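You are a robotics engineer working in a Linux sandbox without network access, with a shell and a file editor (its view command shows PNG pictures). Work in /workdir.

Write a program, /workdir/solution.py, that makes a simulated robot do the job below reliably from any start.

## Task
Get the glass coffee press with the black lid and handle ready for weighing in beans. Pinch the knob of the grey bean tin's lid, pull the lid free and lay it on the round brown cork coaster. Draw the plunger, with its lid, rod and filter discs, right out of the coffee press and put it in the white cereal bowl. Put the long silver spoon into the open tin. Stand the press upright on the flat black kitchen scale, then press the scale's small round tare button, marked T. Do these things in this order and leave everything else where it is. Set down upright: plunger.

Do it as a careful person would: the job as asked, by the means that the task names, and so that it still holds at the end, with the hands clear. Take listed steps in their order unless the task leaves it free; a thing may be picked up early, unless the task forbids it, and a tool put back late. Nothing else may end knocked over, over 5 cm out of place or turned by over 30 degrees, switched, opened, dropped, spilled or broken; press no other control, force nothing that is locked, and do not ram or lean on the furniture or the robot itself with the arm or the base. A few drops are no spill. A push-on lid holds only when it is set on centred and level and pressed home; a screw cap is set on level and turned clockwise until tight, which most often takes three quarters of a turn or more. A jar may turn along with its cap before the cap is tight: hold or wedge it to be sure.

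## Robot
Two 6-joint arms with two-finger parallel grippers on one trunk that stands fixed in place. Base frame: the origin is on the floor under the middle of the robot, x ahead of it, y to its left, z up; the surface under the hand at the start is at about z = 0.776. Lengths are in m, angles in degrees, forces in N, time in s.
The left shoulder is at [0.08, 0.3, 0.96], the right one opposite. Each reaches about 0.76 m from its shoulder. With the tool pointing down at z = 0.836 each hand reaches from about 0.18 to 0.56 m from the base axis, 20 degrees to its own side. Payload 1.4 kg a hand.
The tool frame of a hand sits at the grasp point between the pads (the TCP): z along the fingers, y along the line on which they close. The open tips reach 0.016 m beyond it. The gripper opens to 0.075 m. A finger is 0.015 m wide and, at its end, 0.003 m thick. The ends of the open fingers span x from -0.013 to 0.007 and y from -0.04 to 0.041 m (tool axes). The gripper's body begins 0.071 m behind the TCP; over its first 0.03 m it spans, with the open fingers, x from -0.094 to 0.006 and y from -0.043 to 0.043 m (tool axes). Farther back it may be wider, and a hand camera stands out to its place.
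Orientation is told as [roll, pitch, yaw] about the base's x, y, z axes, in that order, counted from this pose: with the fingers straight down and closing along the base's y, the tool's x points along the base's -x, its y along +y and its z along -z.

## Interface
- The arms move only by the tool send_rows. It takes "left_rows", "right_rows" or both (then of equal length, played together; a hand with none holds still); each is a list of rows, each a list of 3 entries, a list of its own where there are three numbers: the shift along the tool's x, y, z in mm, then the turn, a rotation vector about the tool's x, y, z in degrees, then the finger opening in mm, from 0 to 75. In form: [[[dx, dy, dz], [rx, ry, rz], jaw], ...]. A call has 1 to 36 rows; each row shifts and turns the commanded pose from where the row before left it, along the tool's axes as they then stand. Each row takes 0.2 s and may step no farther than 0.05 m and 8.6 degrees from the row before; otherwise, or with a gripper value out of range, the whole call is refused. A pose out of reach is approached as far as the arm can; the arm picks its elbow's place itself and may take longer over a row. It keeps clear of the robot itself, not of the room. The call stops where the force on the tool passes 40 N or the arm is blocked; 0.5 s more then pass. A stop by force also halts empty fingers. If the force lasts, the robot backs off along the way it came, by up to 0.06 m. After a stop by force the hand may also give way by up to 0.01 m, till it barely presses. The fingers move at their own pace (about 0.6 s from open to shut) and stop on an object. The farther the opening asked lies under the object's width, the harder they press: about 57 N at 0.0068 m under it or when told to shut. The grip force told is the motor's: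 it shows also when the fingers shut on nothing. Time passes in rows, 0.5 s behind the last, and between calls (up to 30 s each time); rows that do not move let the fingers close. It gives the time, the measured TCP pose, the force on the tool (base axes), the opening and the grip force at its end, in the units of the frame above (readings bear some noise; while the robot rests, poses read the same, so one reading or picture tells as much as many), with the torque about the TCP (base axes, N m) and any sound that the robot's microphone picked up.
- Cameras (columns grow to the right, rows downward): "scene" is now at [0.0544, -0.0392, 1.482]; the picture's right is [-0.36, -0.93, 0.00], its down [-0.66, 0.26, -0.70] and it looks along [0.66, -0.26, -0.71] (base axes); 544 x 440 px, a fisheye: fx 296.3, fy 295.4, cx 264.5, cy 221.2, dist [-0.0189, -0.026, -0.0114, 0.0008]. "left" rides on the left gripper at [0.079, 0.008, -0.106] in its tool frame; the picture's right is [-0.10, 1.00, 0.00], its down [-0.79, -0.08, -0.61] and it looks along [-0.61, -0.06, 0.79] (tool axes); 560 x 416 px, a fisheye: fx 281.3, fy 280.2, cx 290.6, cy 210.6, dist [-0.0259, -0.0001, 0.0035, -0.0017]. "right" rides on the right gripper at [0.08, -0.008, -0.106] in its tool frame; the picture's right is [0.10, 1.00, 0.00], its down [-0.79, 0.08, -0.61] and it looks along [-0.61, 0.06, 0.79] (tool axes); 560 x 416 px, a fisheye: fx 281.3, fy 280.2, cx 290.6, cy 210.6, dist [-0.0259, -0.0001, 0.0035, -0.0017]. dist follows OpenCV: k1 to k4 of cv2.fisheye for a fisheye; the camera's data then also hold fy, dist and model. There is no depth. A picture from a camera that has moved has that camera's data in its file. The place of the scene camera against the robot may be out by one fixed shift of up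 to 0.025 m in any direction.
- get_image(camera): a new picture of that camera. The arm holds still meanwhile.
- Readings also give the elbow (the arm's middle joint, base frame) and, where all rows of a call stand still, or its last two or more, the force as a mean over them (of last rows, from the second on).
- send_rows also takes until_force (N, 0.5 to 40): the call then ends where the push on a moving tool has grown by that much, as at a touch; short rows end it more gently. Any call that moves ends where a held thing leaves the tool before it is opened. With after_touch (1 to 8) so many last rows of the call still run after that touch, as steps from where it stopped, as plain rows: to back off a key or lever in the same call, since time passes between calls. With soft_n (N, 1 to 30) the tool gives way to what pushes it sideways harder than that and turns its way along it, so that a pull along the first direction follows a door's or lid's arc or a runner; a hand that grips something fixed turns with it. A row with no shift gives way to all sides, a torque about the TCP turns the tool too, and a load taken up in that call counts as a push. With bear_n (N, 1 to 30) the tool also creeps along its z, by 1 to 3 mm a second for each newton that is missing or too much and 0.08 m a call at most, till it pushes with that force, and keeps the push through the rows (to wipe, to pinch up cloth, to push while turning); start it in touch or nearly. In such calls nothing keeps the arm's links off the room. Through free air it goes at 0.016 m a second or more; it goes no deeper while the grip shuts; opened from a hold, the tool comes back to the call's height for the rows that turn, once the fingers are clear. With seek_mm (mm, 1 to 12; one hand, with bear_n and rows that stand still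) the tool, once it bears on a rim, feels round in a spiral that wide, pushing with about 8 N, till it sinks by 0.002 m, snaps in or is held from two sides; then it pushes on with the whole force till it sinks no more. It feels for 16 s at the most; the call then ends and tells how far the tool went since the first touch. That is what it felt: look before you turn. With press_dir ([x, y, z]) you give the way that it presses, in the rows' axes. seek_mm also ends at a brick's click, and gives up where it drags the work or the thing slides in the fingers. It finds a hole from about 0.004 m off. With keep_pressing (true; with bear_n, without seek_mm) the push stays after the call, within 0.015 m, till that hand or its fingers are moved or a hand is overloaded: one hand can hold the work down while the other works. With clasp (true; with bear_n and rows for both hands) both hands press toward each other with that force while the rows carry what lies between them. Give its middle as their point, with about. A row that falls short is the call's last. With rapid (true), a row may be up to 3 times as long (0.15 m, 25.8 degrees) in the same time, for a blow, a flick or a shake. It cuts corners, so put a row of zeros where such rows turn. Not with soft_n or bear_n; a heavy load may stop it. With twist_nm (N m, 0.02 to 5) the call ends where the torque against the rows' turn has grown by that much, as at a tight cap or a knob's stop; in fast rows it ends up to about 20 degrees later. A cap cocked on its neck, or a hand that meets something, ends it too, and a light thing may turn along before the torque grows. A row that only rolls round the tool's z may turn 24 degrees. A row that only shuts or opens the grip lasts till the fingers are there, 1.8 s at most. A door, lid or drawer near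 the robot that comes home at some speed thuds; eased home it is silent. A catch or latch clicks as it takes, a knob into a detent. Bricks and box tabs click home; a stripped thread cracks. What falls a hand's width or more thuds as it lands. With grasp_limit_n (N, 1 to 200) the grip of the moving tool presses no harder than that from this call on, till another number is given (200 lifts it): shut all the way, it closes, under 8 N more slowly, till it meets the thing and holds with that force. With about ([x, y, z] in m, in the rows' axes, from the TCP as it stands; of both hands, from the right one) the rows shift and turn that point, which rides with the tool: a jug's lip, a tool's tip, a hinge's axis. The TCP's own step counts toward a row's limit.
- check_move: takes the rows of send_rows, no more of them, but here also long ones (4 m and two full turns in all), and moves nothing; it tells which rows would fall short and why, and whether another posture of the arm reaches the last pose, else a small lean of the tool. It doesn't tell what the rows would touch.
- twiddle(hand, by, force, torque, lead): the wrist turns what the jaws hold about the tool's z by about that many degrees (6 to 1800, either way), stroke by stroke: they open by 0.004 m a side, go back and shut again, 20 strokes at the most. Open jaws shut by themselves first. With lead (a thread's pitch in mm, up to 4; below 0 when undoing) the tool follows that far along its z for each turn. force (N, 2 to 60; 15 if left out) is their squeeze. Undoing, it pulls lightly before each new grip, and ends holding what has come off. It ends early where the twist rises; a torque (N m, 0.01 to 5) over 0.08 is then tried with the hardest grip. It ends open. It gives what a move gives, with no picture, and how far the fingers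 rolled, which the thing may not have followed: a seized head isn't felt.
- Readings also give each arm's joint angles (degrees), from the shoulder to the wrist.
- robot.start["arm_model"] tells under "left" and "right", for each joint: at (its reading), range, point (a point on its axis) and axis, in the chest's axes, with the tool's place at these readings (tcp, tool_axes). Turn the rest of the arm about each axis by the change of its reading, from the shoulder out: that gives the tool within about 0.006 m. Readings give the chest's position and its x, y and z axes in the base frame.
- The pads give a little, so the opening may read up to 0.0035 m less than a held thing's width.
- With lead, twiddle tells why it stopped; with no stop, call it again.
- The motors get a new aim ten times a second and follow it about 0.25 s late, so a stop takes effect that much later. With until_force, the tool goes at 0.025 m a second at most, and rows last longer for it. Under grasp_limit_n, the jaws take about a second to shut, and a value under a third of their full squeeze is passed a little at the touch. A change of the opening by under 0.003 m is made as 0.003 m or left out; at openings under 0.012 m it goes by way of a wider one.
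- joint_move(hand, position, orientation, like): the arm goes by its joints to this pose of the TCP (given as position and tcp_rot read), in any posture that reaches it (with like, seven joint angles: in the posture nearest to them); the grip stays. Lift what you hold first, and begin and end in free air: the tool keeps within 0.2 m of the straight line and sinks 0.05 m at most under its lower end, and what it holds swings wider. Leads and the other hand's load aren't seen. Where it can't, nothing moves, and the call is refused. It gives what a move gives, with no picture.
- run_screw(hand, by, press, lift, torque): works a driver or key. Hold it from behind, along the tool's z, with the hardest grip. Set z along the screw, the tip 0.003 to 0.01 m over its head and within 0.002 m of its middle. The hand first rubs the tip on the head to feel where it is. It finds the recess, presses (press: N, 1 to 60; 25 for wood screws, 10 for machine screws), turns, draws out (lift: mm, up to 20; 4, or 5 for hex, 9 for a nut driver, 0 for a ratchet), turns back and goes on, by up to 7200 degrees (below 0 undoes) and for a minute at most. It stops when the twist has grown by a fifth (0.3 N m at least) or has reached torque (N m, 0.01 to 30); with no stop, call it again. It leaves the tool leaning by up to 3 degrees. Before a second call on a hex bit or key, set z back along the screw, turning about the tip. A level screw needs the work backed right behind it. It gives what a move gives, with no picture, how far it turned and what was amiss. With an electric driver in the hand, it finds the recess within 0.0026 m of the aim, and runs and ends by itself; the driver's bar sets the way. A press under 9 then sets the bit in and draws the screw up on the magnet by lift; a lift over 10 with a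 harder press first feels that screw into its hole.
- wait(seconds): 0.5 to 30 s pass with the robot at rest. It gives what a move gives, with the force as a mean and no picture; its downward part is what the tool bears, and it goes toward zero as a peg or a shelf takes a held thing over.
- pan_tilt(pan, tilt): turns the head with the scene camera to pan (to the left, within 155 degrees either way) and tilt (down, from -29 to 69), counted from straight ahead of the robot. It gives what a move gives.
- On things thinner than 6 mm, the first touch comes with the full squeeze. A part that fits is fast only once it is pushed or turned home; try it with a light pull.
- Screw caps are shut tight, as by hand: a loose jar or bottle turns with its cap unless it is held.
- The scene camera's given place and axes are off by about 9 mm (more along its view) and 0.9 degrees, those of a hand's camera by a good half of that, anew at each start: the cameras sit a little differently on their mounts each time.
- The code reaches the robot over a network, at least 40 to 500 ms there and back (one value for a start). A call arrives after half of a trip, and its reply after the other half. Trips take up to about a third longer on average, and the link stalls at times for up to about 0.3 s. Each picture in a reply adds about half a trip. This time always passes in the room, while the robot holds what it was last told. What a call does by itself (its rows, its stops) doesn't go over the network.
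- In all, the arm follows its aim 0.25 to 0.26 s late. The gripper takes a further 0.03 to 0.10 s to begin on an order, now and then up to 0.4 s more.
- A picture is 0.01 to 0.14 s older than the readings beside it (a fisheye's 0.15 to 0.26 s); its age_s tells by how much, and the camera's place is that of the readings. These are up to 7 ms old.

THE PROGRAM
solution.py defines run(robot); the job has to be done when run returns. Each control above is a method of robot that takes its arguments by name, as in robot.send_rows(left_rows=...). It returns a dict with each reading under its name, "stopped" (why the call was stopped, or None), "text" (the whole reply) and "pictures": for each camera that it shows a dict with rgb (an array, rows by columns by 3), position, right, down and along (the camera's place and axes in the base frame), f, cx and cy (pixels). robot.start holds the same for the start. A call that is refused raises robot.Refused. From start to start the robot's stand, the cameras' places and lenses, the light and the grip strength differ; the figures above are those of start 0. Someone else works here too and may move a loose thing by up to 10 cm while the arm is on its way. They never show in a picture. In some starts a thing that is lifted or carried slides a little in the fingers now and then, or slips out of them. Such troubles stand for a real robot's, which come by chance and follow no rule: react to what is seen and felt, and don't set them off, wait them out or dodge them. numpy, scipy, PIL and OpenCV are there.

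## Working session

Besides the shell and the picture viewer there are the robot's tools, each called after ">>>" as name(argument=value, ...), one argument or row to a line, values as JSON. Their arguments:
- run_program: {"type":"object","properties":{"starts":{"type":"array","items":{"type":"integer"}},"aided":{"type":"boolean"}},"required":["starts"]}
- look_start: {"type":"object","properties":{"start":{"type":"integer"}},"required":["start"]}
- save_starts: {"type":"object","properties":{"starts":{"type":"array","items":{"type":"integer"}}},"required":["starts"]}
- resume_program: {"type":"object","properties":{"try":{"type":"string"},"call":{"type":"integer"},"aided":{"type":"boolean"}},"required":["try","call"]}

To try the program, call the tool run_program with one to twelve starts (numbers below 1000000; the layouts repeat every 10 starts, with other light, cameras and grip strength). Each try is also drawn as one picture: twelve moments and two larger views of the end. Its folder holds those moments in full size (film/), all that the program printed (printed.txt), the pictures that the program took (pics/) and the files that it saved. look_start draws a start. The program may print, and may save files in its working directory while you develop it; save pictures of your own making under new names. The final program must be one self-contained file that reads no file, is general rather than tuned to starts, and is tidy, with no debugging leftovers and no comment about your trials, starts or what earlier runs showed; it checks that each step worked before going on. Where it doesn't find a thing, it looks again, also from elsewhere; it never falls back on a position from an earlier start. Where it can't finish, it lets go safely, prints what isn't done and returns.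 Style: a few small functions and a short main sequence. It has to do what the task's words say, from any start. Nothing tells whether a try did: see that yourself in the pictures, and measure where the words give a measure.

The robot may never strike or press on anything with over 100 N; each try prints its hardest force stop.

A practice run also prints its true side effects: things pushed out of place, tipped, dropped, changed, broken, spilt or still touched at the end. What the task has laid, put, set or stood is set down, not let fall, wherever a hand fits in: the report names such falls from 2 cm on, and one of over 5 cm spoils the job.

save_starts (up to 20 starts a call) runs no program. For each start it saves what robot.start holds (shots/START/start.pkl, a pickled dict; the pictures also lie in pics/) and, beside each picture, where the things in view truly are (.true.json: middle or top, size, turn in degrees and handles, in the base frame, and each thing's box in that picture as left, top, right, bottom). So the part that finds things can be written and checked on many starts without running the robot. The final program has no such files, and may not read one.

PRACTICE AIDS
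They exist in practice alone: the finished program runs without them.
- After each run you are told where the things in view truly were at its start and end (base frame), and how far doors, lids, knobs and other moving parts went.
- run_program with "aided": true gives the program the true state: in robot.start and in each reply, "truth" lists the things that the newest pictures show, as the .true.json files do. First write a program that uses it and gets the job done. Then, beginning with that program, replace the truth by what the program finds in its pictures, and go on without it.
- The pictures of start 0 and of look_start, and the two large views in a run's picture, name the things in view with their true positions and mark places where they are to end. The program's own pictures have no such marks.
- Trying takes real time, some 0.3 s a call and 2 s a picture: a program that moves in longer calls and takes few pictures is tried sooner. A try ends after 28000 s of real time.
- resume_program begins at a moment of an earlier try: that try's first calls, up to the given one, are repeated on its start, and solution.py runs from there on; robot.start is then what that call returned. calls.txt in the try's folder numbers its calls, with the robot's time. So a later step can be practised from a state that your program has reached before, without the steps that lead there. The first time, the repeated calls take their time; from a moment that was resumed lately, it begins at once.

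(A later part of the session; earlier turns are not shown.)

View /workdir/tmp/m.png

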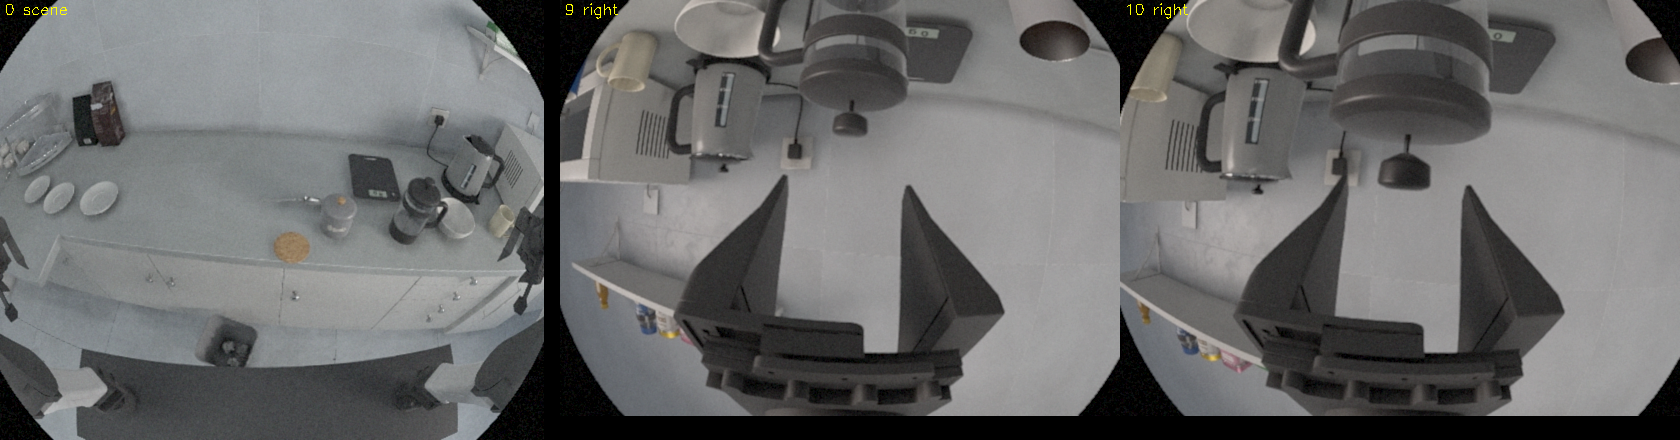

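```bash
cd /workdir && ls && wc -l src/*.py dev/*.py && cat src/p1_geometry.py src/p2_vision.py
```

```text
dev
pics
runs
shots
solution.py
src
start0
tmp
   180 src/p1_geometry.py
   320 src/p2_vision.py
   164 src/p3_search.py
   122 src/p4_plan.py
   136 src/p5_rig.py
   254 src/p6_job.py
    10 dev/aid_spoon.py
    15 dev/cam.py
    65 dev/debug.py
    29 dev/e1.py
    27 dev/e2.py
    12 dev/e3.py
    24 dev/e4.py
    35 dev/e5.py
     9 dev/e6.py
    50 dev/e7.py
    17 dev/e8.py
    23 dev/e9.py
    84 dev/kin.py
    12 dev/lay.py
    14 dev/lay2.py
    38 dev/lib.py
    14 dev/mont.py
     6 dev/pics.py
    86 dev/rig0.py
     7 dev/t0.py
    17 dev/t1.py
    33 dev/t10.py
    22 dev/t11.py
    42 dev/t2.py
    31 dev/t3.py
    20 dev/t4.py
    27 dev/t5.py
    49 dev/t6.py
    12 dev/t7.py
    32 dev/t8.py
    17 dev/t9.py
    96 dev/vis.py
  2151 total
"""Gets a coffee press ready for weighing in beans.

Things are found by fitting their outlines to the pictures. The same fits calibrate the arms and the
cameras, so all poses below are true poses (4 x 4, base frame, metres) unless called readings.
"""
import copy
import itertools
from dataclasses import dataclass, replace

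import cv2
import numpy as np
from scipy.spatial.transform import Rotation

SIDE = {"left": 1, "right": -1}
UP = np.array([0.0, 0.0, 1.0])


class Trouble(Exception):
    """A step did not go as planned."""


# ---------------------------------------------------------------- poses and arm geometry

UPPER_ARM, FOREARM, WRIST, ELBOW_CRANK = 0.264, 0.2522, 0.074, np.radians(13.76)
HAND = np.array([0.044, 0.0, 0.1664])
JOINT_MIN = np.radians([-148, -88, 24, -88, 2, -118])
JOINT_MAX = np.radians([173, 118, 175, 88, 178, 118])


def shift(x=0.0, y=0.0, z=0.0):
    pose = np.eye(4)
    pose[:3, 3] = x, y, z
    return pose


def spin(axis, angle):
    """Turn about the x (0), y (1) or z (2) axis, in radians."""
    pose, i, j = np.eye(4), (axis + 1) % 3, (axis + 2) % 3
    pose[i, i] = pose[j, j] = np.cos(angle)
    pose[j, i] = np.sin(angle)
    pose[i, j] = -pose[j, i]
    return pose


def from_twist(twist):
    pose = shift(*twist[:3])
    pose[:3, :3] = cv2.Rodrigues(np.array(twist[3:], float))[0]
    return pose


def to_twist(pose):
    return np.r_[pose[:3, 3], Rotation.from_matrix(pose[:3, :3]).as_rotvec()]


def inverse(pose):
    return np.linalg.inv(pose)


def apply(pose, points):
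    return np.asarray(points) @ pose[:3, :3].T + pose[:3, 3]


def unit(vectors):
    return vectors / (np.linalg.norm(vectors, axis=-1, keepdims=True) + 1e-12)


def gap(a, b):
    """Distance (m) and angle (degrees) between two poses."""
    cosine = (np.sum(a[:3, :3] * b[:3, :3]) - 1) / 2
    return np.linalg.norm(a[:3, 3] - b[:3, 3]), np.degrees(np.arccos(np.clip(cosine, -1, 1)))


def tilt_of(pose):
    return np.degrees(np.arccos(np.clip(pose[2, 2], -1, 1)))


def pointing(heading, tilt, roll=0.0):
    """Tool orientation: fingers raised by tilt from straight down toward heading, then rolled (degrees)."""
    return spin(2, np.radians(heading)) @ spin(1, np.radians(180 - tilt)) @ spin(2, np.radians(roll))


def line(a, b, step=0.02, turn=6.0):
    """Poses along the straight way from a (left out) to b."""
    distance, angle = gap(a, b)
    count, twist = int(max(distance / step, angle / turn)) + 1, to_twist(inverse(a) @ b)
    return [a @ from_twist(twist * (i + 1) / count) for i in range(count)]


def shoulder(hand):
    return np.array([0.06, 0.3 * SIDE[hand], 0.96])


def bearing(hand, point):
    x, y = point[:2] - shoulder(hand)[:2]
    return np.degrees(np.arctan2(y, x))


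def links(hand, q):
    """Frames of the shoulder, the elbow, the two wrist joints and the tool."""
    side = SIDE[hand]
    upper = shift(*shoulder(hand)) @ spin(2, -side * q[0]) @ shift(0.02) @ spin(1, q[1])
    fore = upper @ shift(z=UPPER_ARM) @ spin(1, q[2] - ELBOW_CRANK)
    pitch = fore @ shift(z=FOREARM) @ spin(1, q[3] + ELBOW_CRANK)
    yaw = pitch @ shift(z=WRIST) @ spin(0, -side * (q[4] - np.pi / 2))
    return upper, fore, pitch, yaw, yaw @ spin(2, -side * q[5]) @ shift(*HAND)


def solve_joints(hand, pose):
    """Joint angles for a tool pose; the elbow comes out straight where it is out of reach."""
    side = SIDE[hand]
    wrist = apply(pose, -HAND) - shoulder(hand)
    heading = np.arctan2(wrist[1], wrist[0])
    axes = spin(2, -heading) @ pose
    yaw, pitch = np.arcsin(np.clip(axes[1, 2], -1, 1)), np.arctan2(axes[0, 2], axes[2, 2]) % (2 * np.pi)
    rest = spin(0, yaw) @ spin(1, -pitch) @ axes
    out, up = np.hypot(*wrist[:2]) - 0.02 - WRIST * np.sin(pitch), wrist[2] - WRIST * np.cos(pitch)
    span = np.hypot(out, up)
    bend = np.arccos(np.clip((span ** 2 - UPPER_ARM ** 2 - FOREARM ** 2) / (2 * UPPER_ARM * FOREARM), -1, 1))
    lean = np.arctan2(out, up) - np.arctan2(FOREARM * np.sin(bend), UPPER_ARM + FOREARM * np.cos(bend))
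    return np.array([-side * heading, lean, bend + ELBOW_CRANK, pitch - lean - bend - ELBOW_CRANK,
                     np.pi / 2 + side * yaw, -side * np.arctan2(rest[1, 0], rest[0, 0])])


# ---------------------------------------------------------------- shapes: lists of (convex points, tone)

DARK, LIGHT, BROWN, GREY, UNSEEN = range(5)


def lathe(profile, x=0.0, y=0.0, widen=1.0):
    """Points of a round solid from (radius, height) pairs, all given in mm."""
    angle = np.linspace(0, 2 * np.pi, 48, endpoint=False)
    rings = [np.c_[x + r * np.cos(angle), y + widen * r * np.sin(angle), np.full(48, z)] for r, z in profile]
    return np.vstack(rings) / 1000


def slab(width, depth, corner, heights, x=0.0, y=0.0):
    ring = [(corner, z) for z in heights]
    return np.vstack([lathe(ring, x + i * (width / 2 - corner), y + j * (depth / 2 - corner))
                      for i in (-1, 1) for j in (-1, 1)])


def tube(path, radius, width):
    angle = np.linspace(-1.4, 1.4, 7)
    balls = [lathe(zip(radius * np.cos(angle), z + radius * np.sin(angle)), x, 0, width / radius)[::3] for x, z in path]
    return [np.vstack(pair) for pair in zip(balls, balls[1:])]


def gripper(opening):
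    tip = [(5.5, 0, 17.7), (5.5, 3.5, 17.7), (-10.3, 0, 10), (6, 0, -10.2), (6, 8.1, -10.2), (-48.7, 2.8, -30), (0, 0, -30)]
    root = [(6, 8.1, -10.2), (0, 0, -10.2), (6, 24, -48), (6, 24, -78), (6, 0, -78), (-48.7, 2.8, -30),
            (-94, 2.8, -52), (-94, 0, -78), (-94, 20, -78)]
    fingers = [(np.array(part) / 1000 + [0, opening / 2, 0]) * [1, side, 1] for side in (-1, 1) for part in (tip, root)]
    return [(part, DARK) for part in fingers + [slab(100, 96, 1, [-60, -150], x=-44)]]


# The lid and the plunger have their origin in the knob, all other things in the middle of their foot.
SHAPES = {
    "coaster": [(lathe([(50, 0), (50, 6)]), BROWN)],
    "tin": [(lathe([(45.5, 0), (45.5, 90)]), GREY)],
    "lid": [(lathe([(6, -5), (10.6, -2), (10.6, 2.6), (8, 4.5)]), BROWN), (lathe([(5, -13), (5, -5)]), BROWN),
            (lathe([(48, -38.5), (48, -23.5), (42, -17.5), (5, -13)]), GREY)],
    "plunger": [(lathe([(5, -11), (14.3, -5.7), (15.3, 6), (10, 9.5)]), DARK),
                (lathe([(48.6, -42.3), (48.6, -31), (42, -27), (3, -25)]), DARK), (lathe([(43.5, -58), (43.5, -42)]), DARK),
                (lathe([(2, -180), (2, -120), (2, -58)]), UNSEEN), (lathe([(43, -193), (43, -180)]), UNSEEN)],
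    "press": [(lathe([(46, 0), (49, 4), (49, 48.2)]), DARK), (lathe([(48.8, 127.2), (48.8, 148.7)]), DARK),
              *((part, DARK) for part in tube([(50, 141.4), (81, 141.4), (92, 136.4), (97, 125.4),
                                               (97, 58.7), (92, 47.7), (81, 42.7), (50, 42.7)], 6.8, 10.1)),
              (lathe([(47, 48), (47, 90), (47, 173)]), UNSEEN)],
    "bowl": [(lathe([(28.5, 0), (46.2, 12), (61.3, 28), (71.2, 48), (74.9, 66), (73.9, 68)]), LIGHT)],
    "scale": [(slab(62.6, 25.7, 0.1, [18], y=-85), LIGHT), (slab(170, 220, 20.5, [2.4, 18]), DARK)],
    "spoon": [(lathe([(12, 0), (30, 12)], x=64, widen=0.65), GREY), (slab(128, 12, 5, [0, 16], x=-30), GREY)],
}
FOOT = {"lid": 0.039, "plunger": 0.193}
BUTTON = np.array([0.055, -0.086, 0.020])
FINGERTIP = np.array([0.003, 0.0, 0.0165])


def spoon_handle(along):
    """Points on the middle line of the spoon's handle, which rises toward the bowl."""
    return np.c_[along, 0 * along, np.interp(along, [-0.075, 0.018], [0.0015, 0.0165])]

# ---------------------------------------------------------------- pictures and outlines

def sample(image, pixels):
    return cv2.remap(image, pixels.astype(np.float32), None, cv2.INTER_LINEAR)


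def read_pose(readings, hand):
    pose = shift(*readings[hand + "_position"])
    pose[:3, :3] = Rotation.from_euler("xyz", readings[hand + "_tcp_rot"], degrees=True).as_matrix()
    return pose @ pointing(0, 0)


class View:
    """A fisheye picture with the readings that go with it."""

    def __init__(self, camera, picture, readings):
        self.camera = camera
        self.focal, self.centre = np.array([picture["f"], picture["fy"]]), np.array([picture["cx"], picture["cy"]])
        self.bend = np.r_[np.array(picture["dist"])[::-1], 1.0]
        self.opening = {hand: readings[hand + "_width"] for hand in SIDE}
        self.mount = shift(*picture["position"])
        self.mount[:3, :3] = Rotation.from_matrix(np.c_[picture["right"], picture["down"], picture["along"]]).as_matrix()
        if camera in SIDE:
            self.mount = inverse(read_pose(readings, camera)) @ self.mount
        rgb = np.asarray(picture["rgb"], np.float32)
        red, green, blue = np.moveaxis(np.log(cv2.GaussianBlur(rgb, (0, 0), 0.7) + 25), 2, 0)
        self.maps = np.dstack([(red + green + blue) / 3, red - blue, (red + blue) / 2 - green])
        offset = (np.dstack(np.indices(red.shape)[::-1]) - self.centre) / self.focal
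        self.lit = cv2.erode((np.linalg.norm(offset, axis=2) < 1.02).astype(np.float32), np.ones((5, 5)), borderValue=0)

    def project(self, points):
        """Pixels of points given in the camera's axes."""
        radius = np.hypot(points[..., 0], points[..., 1]) + 1e-12
        angle = np.arctan2(radius, points[..., 2])
        bent = angle * np.polyval(self.bend, np.minimum(angle, 1.2) ** 2)
        return points[..., :2] * (bent / radius)[..., None] * self.focal + self.centre

    def paint(self, mask, points):
        """Clears the mask where a convex solid (camera's axes) covers the picture."""
        points = points[points[:, 2] > 0.005]
        if len(points) > 2:
            hull = points[cv2.convexHull((points[:, :2] / points[:, 2:]).astype(np.float32), returnPoints=False)[:, 0]]
            rim = np.linspace(hull, np.roll(hull, -1, 0), 6, endpoint=False, axis=1).reshape(-1, 3)
            cv2.fillPoly(mask, [np.round(self.project(rim)).astype(np.int32)], 0)


def outline(shape, eye, count):
    """Points on a shape's outline as seen from eye, with their outward directions and tones."""
    shape = [part for part in shape if part[1] != UNSEEN]
    ahead = unit(np.mean([points.mean(0) for points, _ in shape], 0) - eye)
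    across = unit(np.cross(ahead, np.eye(3)[np.argmin(abs(ahead))]))
    axes = np.c_[across, np.cross(ahead, across)]

    def flat(points):
        return (points - eye) @ axes / np.maximum((points - eye) @ ahead, 1e-3)[:, None]

    def outside(spots, hull):
        corners = flat(hull)
        sides, offsets = np.roll(corners, -1, 0) - corners, spots[:, None] - corners
        return (sides[:, 0] * offsets[..., 1] - sides[:, 1] * offsets[..., 0]).min(1) < 0

    hulls = [p[cv2.convexHull((flat(p) * 1000).astype(np.float32), returnPoints=False)[:, 0]] for p, _ in shape]
    marks = [np.r_[0, np.cumsum(np.linalg.norm(unit(np.roll(h, -1, 0) - eye) - unit(h - eye), axis=1))] for h in hulls]
    step, found = sum(mark[-1] for mark in marks) / count, []
    for i, (hull, mark) in enumerate(zip(hulls, marks)):
        along = np.arange(step / 2, mark[-1], step)
        k = np.searchsorted(mark, along) - 1
        side = (np.roll(hull, -1, 0) - hull)[k]
        points = hull[k] + side * ((along - mark[k]) / (mark[k + 1] - mark[k]))[:, None]
        outward = unit(np.cross(side, points - eye))
        keep, spots = np.ones(len(points), bool), flat(points + outward * 0.001)
        for j, other in enumerate(hulls):
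            if j < i or (j > i and shape[j][1] == shape[i][1]):
                keep &= outside(spots, other)
        found.append((points[keep], outward[keep], np.full(keep.sum(), shape[i][1])))
    return [np.concatenate(column) for column in zip(*found)]


def contrast(step, tone):
    """How clearly a step (inside less outside) looks like the edge of that tone; 1 is plain to see."""
    if tone == GREY:
        return np.hypot(step[..., 0] / 0.05, step[..., 2] / 0.02)
    return step[..., 1] / 0.06 if tone == BROWN else step[..., 0] / (0.06 if tone == LIGHT else -0.08)


def find_edges(view, clear, points, outward, tones, reach):
    """The likeliest edge within reach (px) across each outline point: pixel, normal, weight and whether in view."""
    pixels = view.project(points)
    normals = unit(view.project(points + outward * 1e-4) - pixels)
    offsets = np.arange(-reach - 1.5, reach + 1.6, 0.5)
    spots = pixels[:, None] + normals[:, None] * offsets[:, None]
    values, usable = sample(view.maps, spots), sample(clear, spots) > 0.99
    steps, strength = values[:, :-4] - values[:, 4:], np.zeros((len(points), len(offsets) - 4))
    for tone in set(tones):
        strength[tones == tone] = np.maximum(contrast(steps[tones == tone], tone), 0)
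    before, here, after = strength[:, :-2], strength[:, 1:-1], strength[:, 2:]
    peaks = here * (here >= before) * (here > after) * usable[:, :-6] * usable[:, 6:]
    best = np.arange(len(points)), np.argmax(np.tanh(peaks / 1.5) * np.exp(-(offsets[3:-3] / reach) ** 2), 1)
    nudge = (after[best] - before[best]) / np.maximum(2 * here[best] - before[best] - after[best], 1e-6)
    offset = offsets[3:-3][best[1]] + 0.25 * np.clip(nudge, -1, 1)
    seen = usable[:, len(offsets) // 2 - 3] & usable[:, len(offsets) // 2 + 3]
    return pixels + normals * offset[:, None], normals, np.tanh(peaks[best]) ** 2 * seen, seen


# ---------------------------------------------------------------- what is known of the robot and the counter

def spread(shifts, turns):
    """Standard deviations of a twist, from mm and degrees."""
    return np.r_[np.broadcast_to(shifts, 3) / 1000, np.radians(np.broadcast_to(turns, 3))]


def arm_balls(hand, q):
    """Balls (x, y, z, radius) that cover an arm with its camera, up to the fingers."""
    upper, fore, pitch, yaw, tool = links(hand, q)
    parts = [(upper, [(0, 0, z) for z in (0, 0.07, 0.14, 0.2, 0.264)], 0.052),
             (fore, [(-0.05, 0, 0.03), (-0.04, 0, 0.09), (-0.025, 0, 0.15), (-0.012, 0, 0.2)], 0.045),
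             (pitch, [(0, 0, 0), (-0.065, 0, WRIST), (0, 0, WRIST)], 0.042), (yaw, [(0, 0, 0.04)], 0.036),
             (tool, [(-0.02, 0, -0.1), (-0.068, 0, -0.1)], 0.044), (tool, [(0.088, 0, -0.122), (0.05, 0, -0.125)], 0.02)]
    return np.vstack([np.c_[apply(frame, points), np.full(len(points), radius)] for frame, points, radius in parts])


class World:
    """One Gaussian estimate of the counter's height, the robot's errors and the things' poses."""

    SLACK = spread(2.0, 0.4)

    def __init__(self, readings):
        self.slots, self.mean, self.cov = {}, np.zeros(0), np.zeros((0, 0))
        self.holder, self.base = {}, {}
        self.first = {hand: solve_joints(hand, read_pose(readings, hand)) for hand in SIDE}
        self.joints, self.last_seen = dict(self.first), dict(self.first)
        self.reset("counter", [0.012])
        self.mean[self.slots["counter"]] = 0.775
        self.reset("scene mount", spread([6, 6, 12], 0.7))
        self.reset("scene base", [0.01] * 3)
        for hand in SIDE:
            self.reset(hand + " mount", spread([2.5, 2.5, 6], 0.35))
            self.reset(hand + " base", [0.004] * 3)
            self.reset(hand + " joints", np.radians([0.5, 0.8, 1.5, 3, 2.5, 3.5]))
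            self.reset(hand + " slack", self.SLACK)

    def reset(self, name, deviations):
        if name not in self.slots:
            self.slots[name] = np.arange(len(deviations)) + len(self.mean)
            self.mean, self.cov = np.pad(self.mean, (0, len(deviations))), np.pad(self.cov, (0, len(deviations)))
        self.fade(name, 0.0, np.asarray(deviations))

    def fade(self, name, kept, deviations):
        slot = self.slots[name]
        self.mean[slot] *= kept
        self.cov[slot] *= kept
        self.cov[:, slot] *= kept
        self.loosen(name, deviations * np.sqrt(1 - kept ** 2))

    def loosen(self, name, deviations):
        self.cov[self.slots[name], self.slots[name]] += deviations ** 2

    def put(self, name, holder, seat, deviations):
        """Notes a thing's pose on what carries it: a hand, another thing or the counter."""
        self.holder[name], self.base[name] = holder, seat
        self.reset(name, deviations)

    def forget(self, name):
        self.holder.pop(name, None)

    def known(self, name):
        return name in (*SIDE, "counter") or (name in self.holder and self.known(self.holder[name]))

    def riders(self, name):
        return [other for other, holder in self.holder.items() if holder == name]

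    @property
    def things(self):
        return [name for name in self.holder if self.known(name)]

    @property
    def counter(self):
        return self.mean[self.slots["counter"][0]]

    def drift(self, hand, state):
        """Shift of the whole arm; the joints' errors leave the fingertips in place in the first posture."""
        q = self.first[hand]
        moved = links(hand, q + state[self.slots[hand + " joints"]])[-1] - links(hand, q)[-1]
        return state[self.slots[hand + " base"]] - moved[:3, 3]

    def seat(self, name, state=None):
        return self.base[name] @ from_twist((self.mean if state is None else state)[self.slots[name]])

    def pose(self, name, state=None):
        """Pose of the base, the counter, a hand's tool or a thing."""
        state = self.mean if state is None else state
        if name in SIDE:
            tool = links(name, self.joints[name] + state[self.slots[name + " joints"]])[-1]
            return shift(*self.drift(name, state)) @ tool @ from_twist(state[self.slots[name + " slack"]])
        if name in SHAPES:
            return self.pose(self.holder[name], state) @ self.seat(name, state)
        return shift(z=state[self.slots[name][0]]) if name == "counter" else shift()

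    def joints_for(self, hand, pose):
        """The joint readings at which the tool truly has this pose."""
        pose = shift(*-self.drift(hand, self.mean)) @ pose @ from_twist(-self.mean[self.slots[hand + " slack"]])
        return solve_joints(hand, pose) - self.mean[self.slots[hand + " joints"]]

    def in_camera(self, view, names, state):
        stand = self.pose(view.camera, state) if view.camera in SIDE else shift(*state[self.slots["scene base"]])
        camera = inverse(stand @ view.mount @ from_twist(state[self.slots[view.camera + " mount"]]))
        return [camera @ self.pose(name, state) for name in names]

    def clear_mask(self, view, name=None):
        """Where neither the robot nor another thing hides this thing's outline (without one: the counter)."""
        mask = view.lit.copy()
        if name in SIDE:
            return mask
        names = ["base", *SIDE, *self.things]
        poses = dict(zip(names, self.in_camera(view, names, self.mean)))
        ball = lathe([(700, -700), (1000, 0), (700, 700)])[::4]
        for hand in SIDE:
            for points, _ in gripper(view.opening[hand]):
                view.paint(mask, apply(poses[hand], points))
            if hand != view.camera:
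                for *centre, radius in arm_balls(hand, self.joints[hand]):
                    view.paint(mask, apply(poses["base"], centre) + ball * radius)
        for other in set(self.things) - {name}:
            in_front = name in (None, self.holder[other]) or (
                other != self.holder[name] and np.linalg.norm(poses[other][:3, 3]) < np.linalg.norm(poses[name][:3, 3]))
            for points, tone in SHAPES[other]:
                if (in_front and tone != UNSEEN) or (tone == DARK and name in ("press", "plunger", "scale")):
                    view.paint(mask, apply(poses[other], points))
        return cv2.erode(mask, np.ones((5, 5)))

    def contour(self, view, name, pose):
        eye = inverse(pose)[:3, 3]
        if name not in SIDE:
            return outline(SHAPES[name], eye, 70 + 25 * len(SHAPES[name]))
        points, outward, tones = outline(gripper(view.opening[name])[:4], eye, 300)
        near_tip = (points[:, 2] > -0.042) & (points[:, 0] > -0.048)
        return points[near_tip], outward[near_tip], tones[near_tip]

    def slopes(self, view, names):
        """How each thing's pose in the camera changes with the state."""
        slopes = np.zeros((len(names), 6, len(self.mean)))
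        back = [inverse(pose) for pose in self.in_camera(view, names, self.mean)]
        owners = {view.camera, "counter", *names, *(self.holder.get(name) for name in names)}
        for i in np.concatenate([slot for name, slot in self.slots.items() if name.split()[0] in owners]):
            state = self.mean.copy()
            state[i] += 1e-5
            for k, pose in enumerate(self.in_camera(view, names, state)):
                slopes[k, :, i] = (pose @ back[k])[[0, 1, 2, 2, 0, 1], [3, 3, 3, 1, 2, 0]] / 1e-5
        return slopes

    def align(self, view, masks, slopes, state, reaches):
        """Pulls the outlines onto the edges. Gives the state, its covariance and for each thing
        its matched points, its points in view and the matched share of its weakest tone."""
        names = list(masks)
        contours = [self.contour(view, name, pose) for name, pose in zip(names, self.in_camera(view, names, state))]
        for reach in reaches:
            info, pull, scores = np.zeros_like(self.cov), np.zeros(len(state)), {}
            for name, pose, (points, outward, tones) in zip(names, self.in_camera(view, names, state), contours):
                points = apply(pose, points)
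                edges, normals, weights, seen = find_edges(view, masks[name], points, outward @ pose[:3, :3].T, tones, reach)
                misses = ((view.project(points[:, None] + 1e-5 * np.eye(4, 3)) - edges[:, None]) * normals[:, None]).sum(2)
                miss, gradient = misses[:, 3], (misses[:, :3] - misses[:, 3:]) / 1e-5
                rows = np.c_[gradient, np.cross(points, gradient)] @ slopes[name]
                hits = weights * np.exp(-(miss / 1.5) ** 2)
                weakest = min((hits[tones == tone].sum() + 2) / (seen[tones == tone].sum() + 2) for tone in set(tones))
                scores[name] = hits.sum(), seen.sum(), weakest
                weights = weights / (1 + (miss / (0.6 * reach)) ** 2) ** 2 / (0.6 * reach) ** 2
                info += rows.T @ (rows * weights[:, None])
                pull += rows.T @ (weights * (rows @ (state - self.mean) - miss))
            cov = np.linalg.solve(np.eye(len(state)) + self.cov @ info, self.cov)
            state = self.mean + cov @ pull
        return state, (cov + cov.T) / 2, scores

    def fit(self, view, names):
        """The best alignment of these things from several guesses, as many as the doubt about them calls for."""
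        masks = {name: self.clear_mask(view, name) for name in names}
        slopes = dict(zip(names, self.slopes(view, names)))
        doubt = 0.0
        for name, pose in zip(names, self.in_camera(view, names, self.mean)):
            sway = slopes[name][:3] + np.cross(slopes[name][3:].T, pose[:3, 3]).T
            doubt = max(doubt, np.sqrt(np.trace(sway @ self.cov @ sway.T)) / np.linalg.norm(pose[:3, 3]) * view.focal[0])
        guesses = np.random.default_rng(0).multivariate_normal(self.mean, self.cov, int(min(doubt, 20)), check_valid="ignore")
        reaches = [reach for reach in (20, 14, 14, 10, 10, 7, 7, 5, 4, 3) if reach <= max(1.5 * doubt, 7)]
        tries = [self.align(view, masks, slopes, guess, reaches) for guess in (self.mean, *guesses)]
        firmness = np.linalg.pinv(self.cov, rcond=1e-12, hermitian=True)

        def merit(result):
            change = result[0] - self.mean
            return sum(score[0] for score in result[2].values()) - 0.5 * change @ firmness @ change

        return self.align(view, masks, slopes, max(tries, key=merit)[0], (4, 3, 3))

    def observe(self, view, names):
        """Takes in those of the named things that match the picture, and tells which these are."""
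        while names:
            state, cov, scores = self.fit(view, names)
            good = [name for name, (hits, seen, weakest) in scores.items() if hits > max(12, 0.45 * seen) and weakest > 0.3]
            if good == names:
                self.mean, self.cov = state, cov
                break
            names = good
        return names

    def in_view(self, view):
        """Things of which enough of the outline should show in the picture."""
        names = [name for name in self.things if name != "spoon"]
        shown = []
        for name, pose in zip(names, self.in_camera(view, names, self.mean)):
            if pose[2, 3] > 0:
                pixels = view.project(apply(pose, self.contour(view, name, pose)[0]))
                if sample(self.clear_mask(view, name), pixels[None]).mean() > 0.25:
                    shown.append(name)
        return shown

    def age(self, hand):
        """The arm's small errors change with its posture."""
        self.fade(hand + " slack", np.exp(-np.linalg.norm(self.joints[hand] - self.last_seen[hand]) - 0.03), self.SLACK)
        self.last_seen[hand] = self.joints[hand]
```

```bash
cd /workdir && cat src/p3_search.py src/p4_plan.py
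```

```text
# ---------------------------------------------------------------- searching the counter

def square(half, step):
    """Level offsets on a grid."""
    ticks = np.arange(-half, half + step / 2, step)
    return np.array(list(itertools.product(ticks, ticks, [0.0])))


class Search:
    """Scores many poses of one thing in one picture by its outline, as a start for the fit."""

    pivot = np.zeros(3)

    def __init__(self, world, view, name):
        self.view, self.camera = view, world.in_camera(view, ["base"], world.mean)[0]
        clear = world.clear_mask(view, name if world.known(name) else None)
        self.image = np.where(clear[..., None] > 0, view.maps, np.nan)
        self.shape = [(apply(world.seat(rider), points), tone) for rider in world.riders(name) if rider != "spoon"
                      for points, tone in SHAPES[rider]] + SHAPES[name]

    def probe(self, pose, offsets, points):
        """The picture's values at the thing's points (columns), for each offset of its pose (rows)."""
        points = apply(self.camera @ pose, points) + (offsets @ self.camera[:3, :3].T)[:, None]
        return sample(self.image, self.view.project(points.astype(np.float32)))

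    def score(self, pose, offsets, rough):
        points, outward, tones = outline(self.shape, inverse(self.camera @ pose)[:3, 3], 40 + 10 * len(self.shape))
        outward = outward * (0.007 if rough else 0.004)
        inside, outside = self.probe(pose, offsets, points - outward), self.probe(pose, offsets, points + outward)
        steps, clutter, scores = inside - outside, outside - np.roll(outside, 1, 1), []
        for tone in set(tones):
            edge, noise = (np.tanh(contrast(values[:, tones == tone], tone) / 3) for values in (steps, clutter))
            scores.append(np.nan_to_num(edge - 0.5 * abs(noise)).mean(1))
        return np.mean(scores, 0)

    def best(self, poses, offsets, rough, count):
        """The best (score, pose) pairs among these poses at these offsets, each at a place of its own."""
        scores = np.array([self.score(pose, offsets, rough) for pose in poses])
        places, found = np.array(poses)[:, None, :3, 3] + offsets, []
        for _ in range(count):
            i, k = np.unravel_index(np.argmax(scores), scores.shape)
            found.append((scores[i, k], shift(*offsets[k]) @ poses[i]))
            scores[np.linalg.norm(places - places[i, k], axis=2) < 0.04] = -1
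        return found

    def polish(self, pose, turns, half=0.012):
        pivot = shift(*apply(pose, self.pivot))
        poses = [pivot @ spin(2, turn) @ inverse(pivot) @ pose for turn in np.radians(turns)]
        return self.best(poses, square(half, 0.003), False, 1)[0]

    def everywhere(self, stance, rough_turns, fine_turns):
        """Likely (score, pose) pairs within the arms' reach, the best first."""
        tiles = [tile for tile in square(1.0, 0.2) + stance[2, 3] * UP
                 if min(np.linalg.norm(tile - shoulder(hand)) for hand in SIDE) < 0.95
                 and unit(apply(self.camera, tile))[2] > 0.5]
        poses = [shift(*tile[:2]) @ spin(2, turn) @ stance for tile in tiles for turn in np.radians(rough_turns)]
        found = [self.polish(pose, fine_turns) for _, pose in self.best(poses, square(0.095, 0.01), True, 8)]
        return sorted(found, key=lambda pair: -pair[0])


class SpoonSearch(Search):
    """The mirroring spoon has no steady outline: it shows as fine, light detail on the plain counter."""

    pivot = np.array([0.064, 0, 0])

    def __init__(self, world, view):
        super().__init__(world, view, "spoon")
        light = view.maps[..., 0]
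        clear = cv2.erode(np.isfinite(self.image[..., 0]).astype(np.uint8), np.ones((7, 7))) > 0
        detail = cv2.GaussianBlur(abs(cv2.GaussianBlur(light, (0, 0), 0.8) - cv2.GaussianBlur(light, (0, 0), 2)), (0, 0), 1.3)
        detail = np.tanh((detail / max(3.5 * np.median(detail[clear]), 0.01)) ** 2)
        shine = np.tanh((cv2.morphologyEx(light, cv2.MORPH_TOPHAT, np.ones((15, 15))) / 0.08) ** 2)
        self.image = np.where(clear[..., None], np.dstack([detail, shine]), np.nan)
        spine = spoon_handle(np.linspace(-0.092, 0.02, 15))
        flanks = [spine + [0, y / 1000, 0] for y in (-22, -15, -11, 11, 15, 22)]
        halo = lathe([(38, 13), (44, 12), (55, 0)], x=64, widen=0.72)[::3]
        self.bowl = lathe([(10, 5), (20, 9), (27, 12), (31, 13)], x=64, widen=0.65)[::3], halo[(halo[:, 0] > 0.064) | (abs(halo[:, 1]) > 0.01)]
        self.handle = (np.vstack([spine + [0, y, 0] for y in (-0.004, 0, 0.004)]),
                       np.vstack(flanks + [spoon_handle(np.linspace(-0.12, -0.102, 12))]))
        self.blob = lathe([(8, 8), (17, 10)], x=64)[::4], lathe([(42, 0), (54, 0)], x=64)[::3]

    def match(self, pose, offsets, part):
        """How well a part is filled with detail, some of it light, and is free of detail around."""
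        inside, outside = (np.nansum(values, 1) / np.maximum(np.isfinite(values).sum(1), 0.5 * values.shape[1])
                           for values in (self.probe(pose, offsets, points) for points in part))
        return (inside[:, 0] - 1.5 * outside[:, 0]) * np.minimum(4 * inside[:, 1], 1)

    def score(self, pose, offsets, rough):
        if rough:
            return self.match(pose, offsets, self.blob)
        bowl, handle = self.match(pose, offsets, self.bowl), self.match(pose, offsets, self.handle)
        return (bowl + handle + 2 * np.minimum(bowl, handle)) / 4


SEATED, DROPPED = spread(1.0, 0.3), spread(5.0, 4.0)
NESTS = {"lid": ("tin", shift(z=0.115)), "plunger": ("press", shift(z=0.215))}
PLACES = {"lid": ("coaster", shift(z=0.006 + FOOT["lid"])), "plunger": ("bowl", shift(z=0.0145 + FOOT["plunger"])),
          "press": ("scale", shift(0, 0.018, 0.018))}
TURNS = {"press": ([0], range(0, 360, 8)), "scale": (range(0, 360, 12), range(-8, 9, 2)),
         "spoon": ([0], range(0, 360, 3))}


def sliding(name, distance):
    """Doubt about a thing that may have slid by some mm on what it stands on."""
    return spread([distance, distance, 0.05], [0.01, 0.01, distance / 2 if name in TURNS else 0.01])


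def guesses(world, view, name):
    """Where a lost thing may be: (score, pose, what carries it, doubt), on other things first."""
    search, (rough_turns, fine_turns) = Search(world, view, name), TURNS.get(name, ([0], [0]))
    for holder, seat in (perches[name] for perches in (PLACES, NESTS) if name in perches):
        if world.known(holder):
            yield *search.polish(world.pose(holder) @ seat, fine_turns, 0.03), holder, DROPPED
    others = [world.pose(other) for other in world.things]
    found = search.everywhere(shift(z=world.counter + FOOT.get(name, 0)), rough_turns, fine_turns)
    near = [(score, pose) for score, pose in found if min((gap(pose, other)[0] for other in others), default=0) < 0.45]
    for score, pose in near[:2]:
        yield score, pose, "counter", sliding(name, 15)


def locate(world, view, name):
    """Looks for a thing everywhere in the picture, and tells whether it is found."""
    for score, pose, holder, doubt in guesses(world, view, name):
        trial = copy.deepcopy(world)
        trial.put(name, holder, inverse(world.pose(holder)) @ pose, doubt)
        if score > 0.3 and name in trial.observe(view, [name, *(set(world.riders(name)) - {"spoon"})]):
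            vars(world).update(vars(trial))
            return True
    return False


def locate_spoon(world, view, nearby):
    """Looks for the lying spoon, either near its last place or everywhere, and tells whether it is found."""
    search = SpoonSearch(world, view)
    if nearby:
        score, pose = search.polish(world.pose("spoon"), np.arange(-12, 12.1, 1.5), 0.021)
    else:
        score, pose = search.everywhere(shift(z=world.counter), *TURNS["spoon"])[0]
    if score > 0.12:
        world.put("spoon", "counter", shift(z=-world.counter) @ pose, sliding("spoon", 3))
    return score > 0.12


def patch(world, view, name, xs, ys, height):
    """The light on a level grid on a thing."""
    points = np.dstack([*np.meshgrid(xs, ys), np.full((len(ys), len(xs)), height)])
    return sample(view.maps, view.project(apply(world.in_camera(view, [name], world.mean)[0], points)))[..., 0]


def spoon_in_tin(world, view):
    """Whether the spoon shows as a light streak across the tin's dark mouth."""
    ticks = np.linspace(-0.04, 0.04, 41)
    streaks = cv2.morphologyEx(patch(world, view, "tin", ticks, ticks, 0.09), cv2.MORPH_TOPHAT, np.ones((11, 11)))
    return np.percentile(streaks[np.hypot(*np.meshgrid(ticks, ticks)) < 0.032], 97) > 0.3


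def shows_zero(world, view):
    """Whether the scale's display holds a short reading, which leaves both of its ends blank."""
    ticks = np.linspace(-0.027, 0.027, 55)
    light = patch(world, view, "scale", ticks, np.linspace(-0.093, -0.077, 17), 0.018)
    ink = np.ptp(light, axis=0)
    return ink[abs(ticks) > 0.02].mean() < 0.4 * ink[abs(ticks) < 0.016].mean()


# ---------------------------------------------------------------- planning

STANDOFF = 0.045
DECK = [[0.06, y, 0.1, 0, 0.88] for y in np.linspace(-0.33, 0.33, 13)]
ARM_BASES = [[*shoulder(hand)[:2], 0.065, 0, 1.0] for hand in SIDE]


def cylinder(points):
    """The upright cylinder (x, y, radius, bottom, top) around some points."""
    low, high = points.min(0), points.max(0)
    middle = (low + high)[:2] / 2
    return [*middle, np.linalg.norm(points[:, :2] - middle, axis=1).max(), low[2], high[2]]


class Space:
    """Where one arm can go with what it holds, past the robot, the counter and all things but the spared ones."""

    def __init__(self, world, hand, opening, spared=()):
        self.world, self.hand = world, hand
        self.offsets, self.drift = world.mean[world.slots[hand + " joints"]], world.drift(hand, world.mean)
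        cylinders = [[0, 0, 9, 0, world.counter], *DECK, *ARM_BASES]
        carried = [(a + b) / 2 for points, _ in gripper(opening / 1000)[:4]
                   for a, b in itertools.combinations_with_replacement(points, 2)]
        for name in set(world.things) - set(spared):
            if world.holder[name] == hand:
                carried += [apply(world.seat(name), points[::4]) for points, _ in SHAPES[name]]
            else:
                cylinders += [cylinder(apply(world.pose(name), points)) for points, _ in SHAPES[name]]
        self.cylinders, self.points = np.array(cylinders), np.vstack(carried)

    def clearance(self, q):
        points = np.pad(apply(links(self.hand, q + self.offsets)[-1], self.points), ((0, 0), (0, 1)))
        balls = np.vstack([arm_balls(self.hand, q + self.offsets)[3:] + [0, 0, 0, 0.006], points])
        centres = balls[:, None, :3] + self.drift
        beside = np.linalg.norm(centres[..., :2] - self.cylinders[:, :2], axis=2) - self.cylinders[:, 2]
        beyond = np.maximum(self.cylinders[:, 3] - centres[..., 2], centres[..., 2] - self.cylinders[:, 4])
        distances = np.where(np.minimum(beside, beyond) > 0, np.hypot(beside, beyond), np.maximum(beside, beyond))
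        return (distances - balls[:, 3:]).min()

    def cost(self, poses, give=0.0):
        """How awkward the worst of these tool poses is; infinite if one can't be taken, but for some give (m)."""
        worst = 0.0
        for pose in poses:
            q = solve_joints(self.hand, shift(*-self.drift) @ pose) - self.offsets
            room = np.minimum(q - JOINT_MIN, JOINT_MAX - q).min()
            if room < -8 * give or (clearance := self.clearance(q)) < -give:
                return np.inf
            twisted = 0.6 * np.cos(q[4]) ** 2 + 0.1 * q[5] ** 2
            worst = max(worst, 3 * np.exp(-room / 0.15) + np.exp(-clearance / 0.01) + twisted)
        return worst

    def route(self, start, goal):
        """The shortest joint path that keeps clear, by way of raised postures if need be."""
        def detours(q):
            pose = links(self.hand, q)[-1]
            raised = [solve_joints(self.hand, shift(z=height) @ pose) for height in (0.04, 0.08, 0.14, 0.22)]
            leaning = [q - np.radians([0, angle, 0, 0, 0, 0]) for angle in (8, 16, 30)]
            return [q, *np.clip(raised + leaning, JOINT_MIN, JOINT_MAX)]

        def steps(path):
            for a, b in zip(path, path[1:]):
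                yield from np.linspace(a, b, int(np.ceil(abs(b - a).max() / 0.05)) + 1)[1:]

        paths = sorted(([start, a, b, goal] for a in detours(start) for b in detours(goal)),
                       key=lambda path: np.linalg.norm(np.diff(path, axis=0), axis=1).sum())
        at_ends = min(self.clearance(start), self.clearance(goal)) - 0.002
        for needed, path in itertools.product((0.025, 0.008), paths):
            if all(self.clearance(q) > min(needed, at_ends) for q in steps(path)):
                return path[1:]
        raise Trouble(f"there is no free way for the {self.hand} arm")


@dataclass
class Chore:
    """Moving one thing to its place."""
    thing: str
    place: str
    grips: list      # (cost, the tool's pose on the thing)
    seats: list      # (cost, the thing's pose on its place)
    opening: int     # mm, before and after the grip
    widths: tuple    # least and most opening (m) of a good grip
    rise: float      # lift that frees the thing
    hover: float     # height from which it is lowered
    weight: float    # N
    leeway: float    # how far from a seat it may end


def backed(pose, distance=STANDOFF):
    return pose @ shift(z=-distance)


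def by_cost(option):
    return option[0]


def best_seat(space, chore, grip, give=0.0):
    """The easiest way to set the thing down with this grip: (cost, seat)."""
    place, options = space.world.pose(chore.place), []
    for cost, seat in chore.seats:
        tool = place @ seat @ grip
        options.append((cost + space.cost([tool, shift(z=chore.hover) @ tool, backed(tool)], give), seat))
    return min(options, key=by_cost)


def best_grip(world, chore, missed):
    """The hand and grip that suit both picking up and setting down, unlike those that have missed."""
    options, least, best, thing = [], np.inf, None, world.pose(chore.thing)
    for hand in SIDE:
        here = Space(world, hand, 1000 * chore.widths[0], [chore.thing, world.holder[chore.thing]])
        there = Space(world, hand, 1000 * chore.widths[0], [chore.thing])
        for cost, grip in chore.grips:
            cost += sum(0.5 for other, old in missed if other == hand and gap(old, grip)[1] < 15)
            cost += here.cost([thing @ grip, backed(thing @ grip), shift(z=chore.rise) @ thing @ grip])
            options.append((cost, there, grip))
    for cost, there, grip in sorted(options, key=by_cost):
        if cost < least - 0.3 and (total := cost + best_seat(there, chore, grip)[0]) < least:
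            least, best = total, (there.hand, grip)
    if best is None:
        raise Trouble(f"no arm reaches both the {chore.thing} and the {chore.place}")
    return best
```

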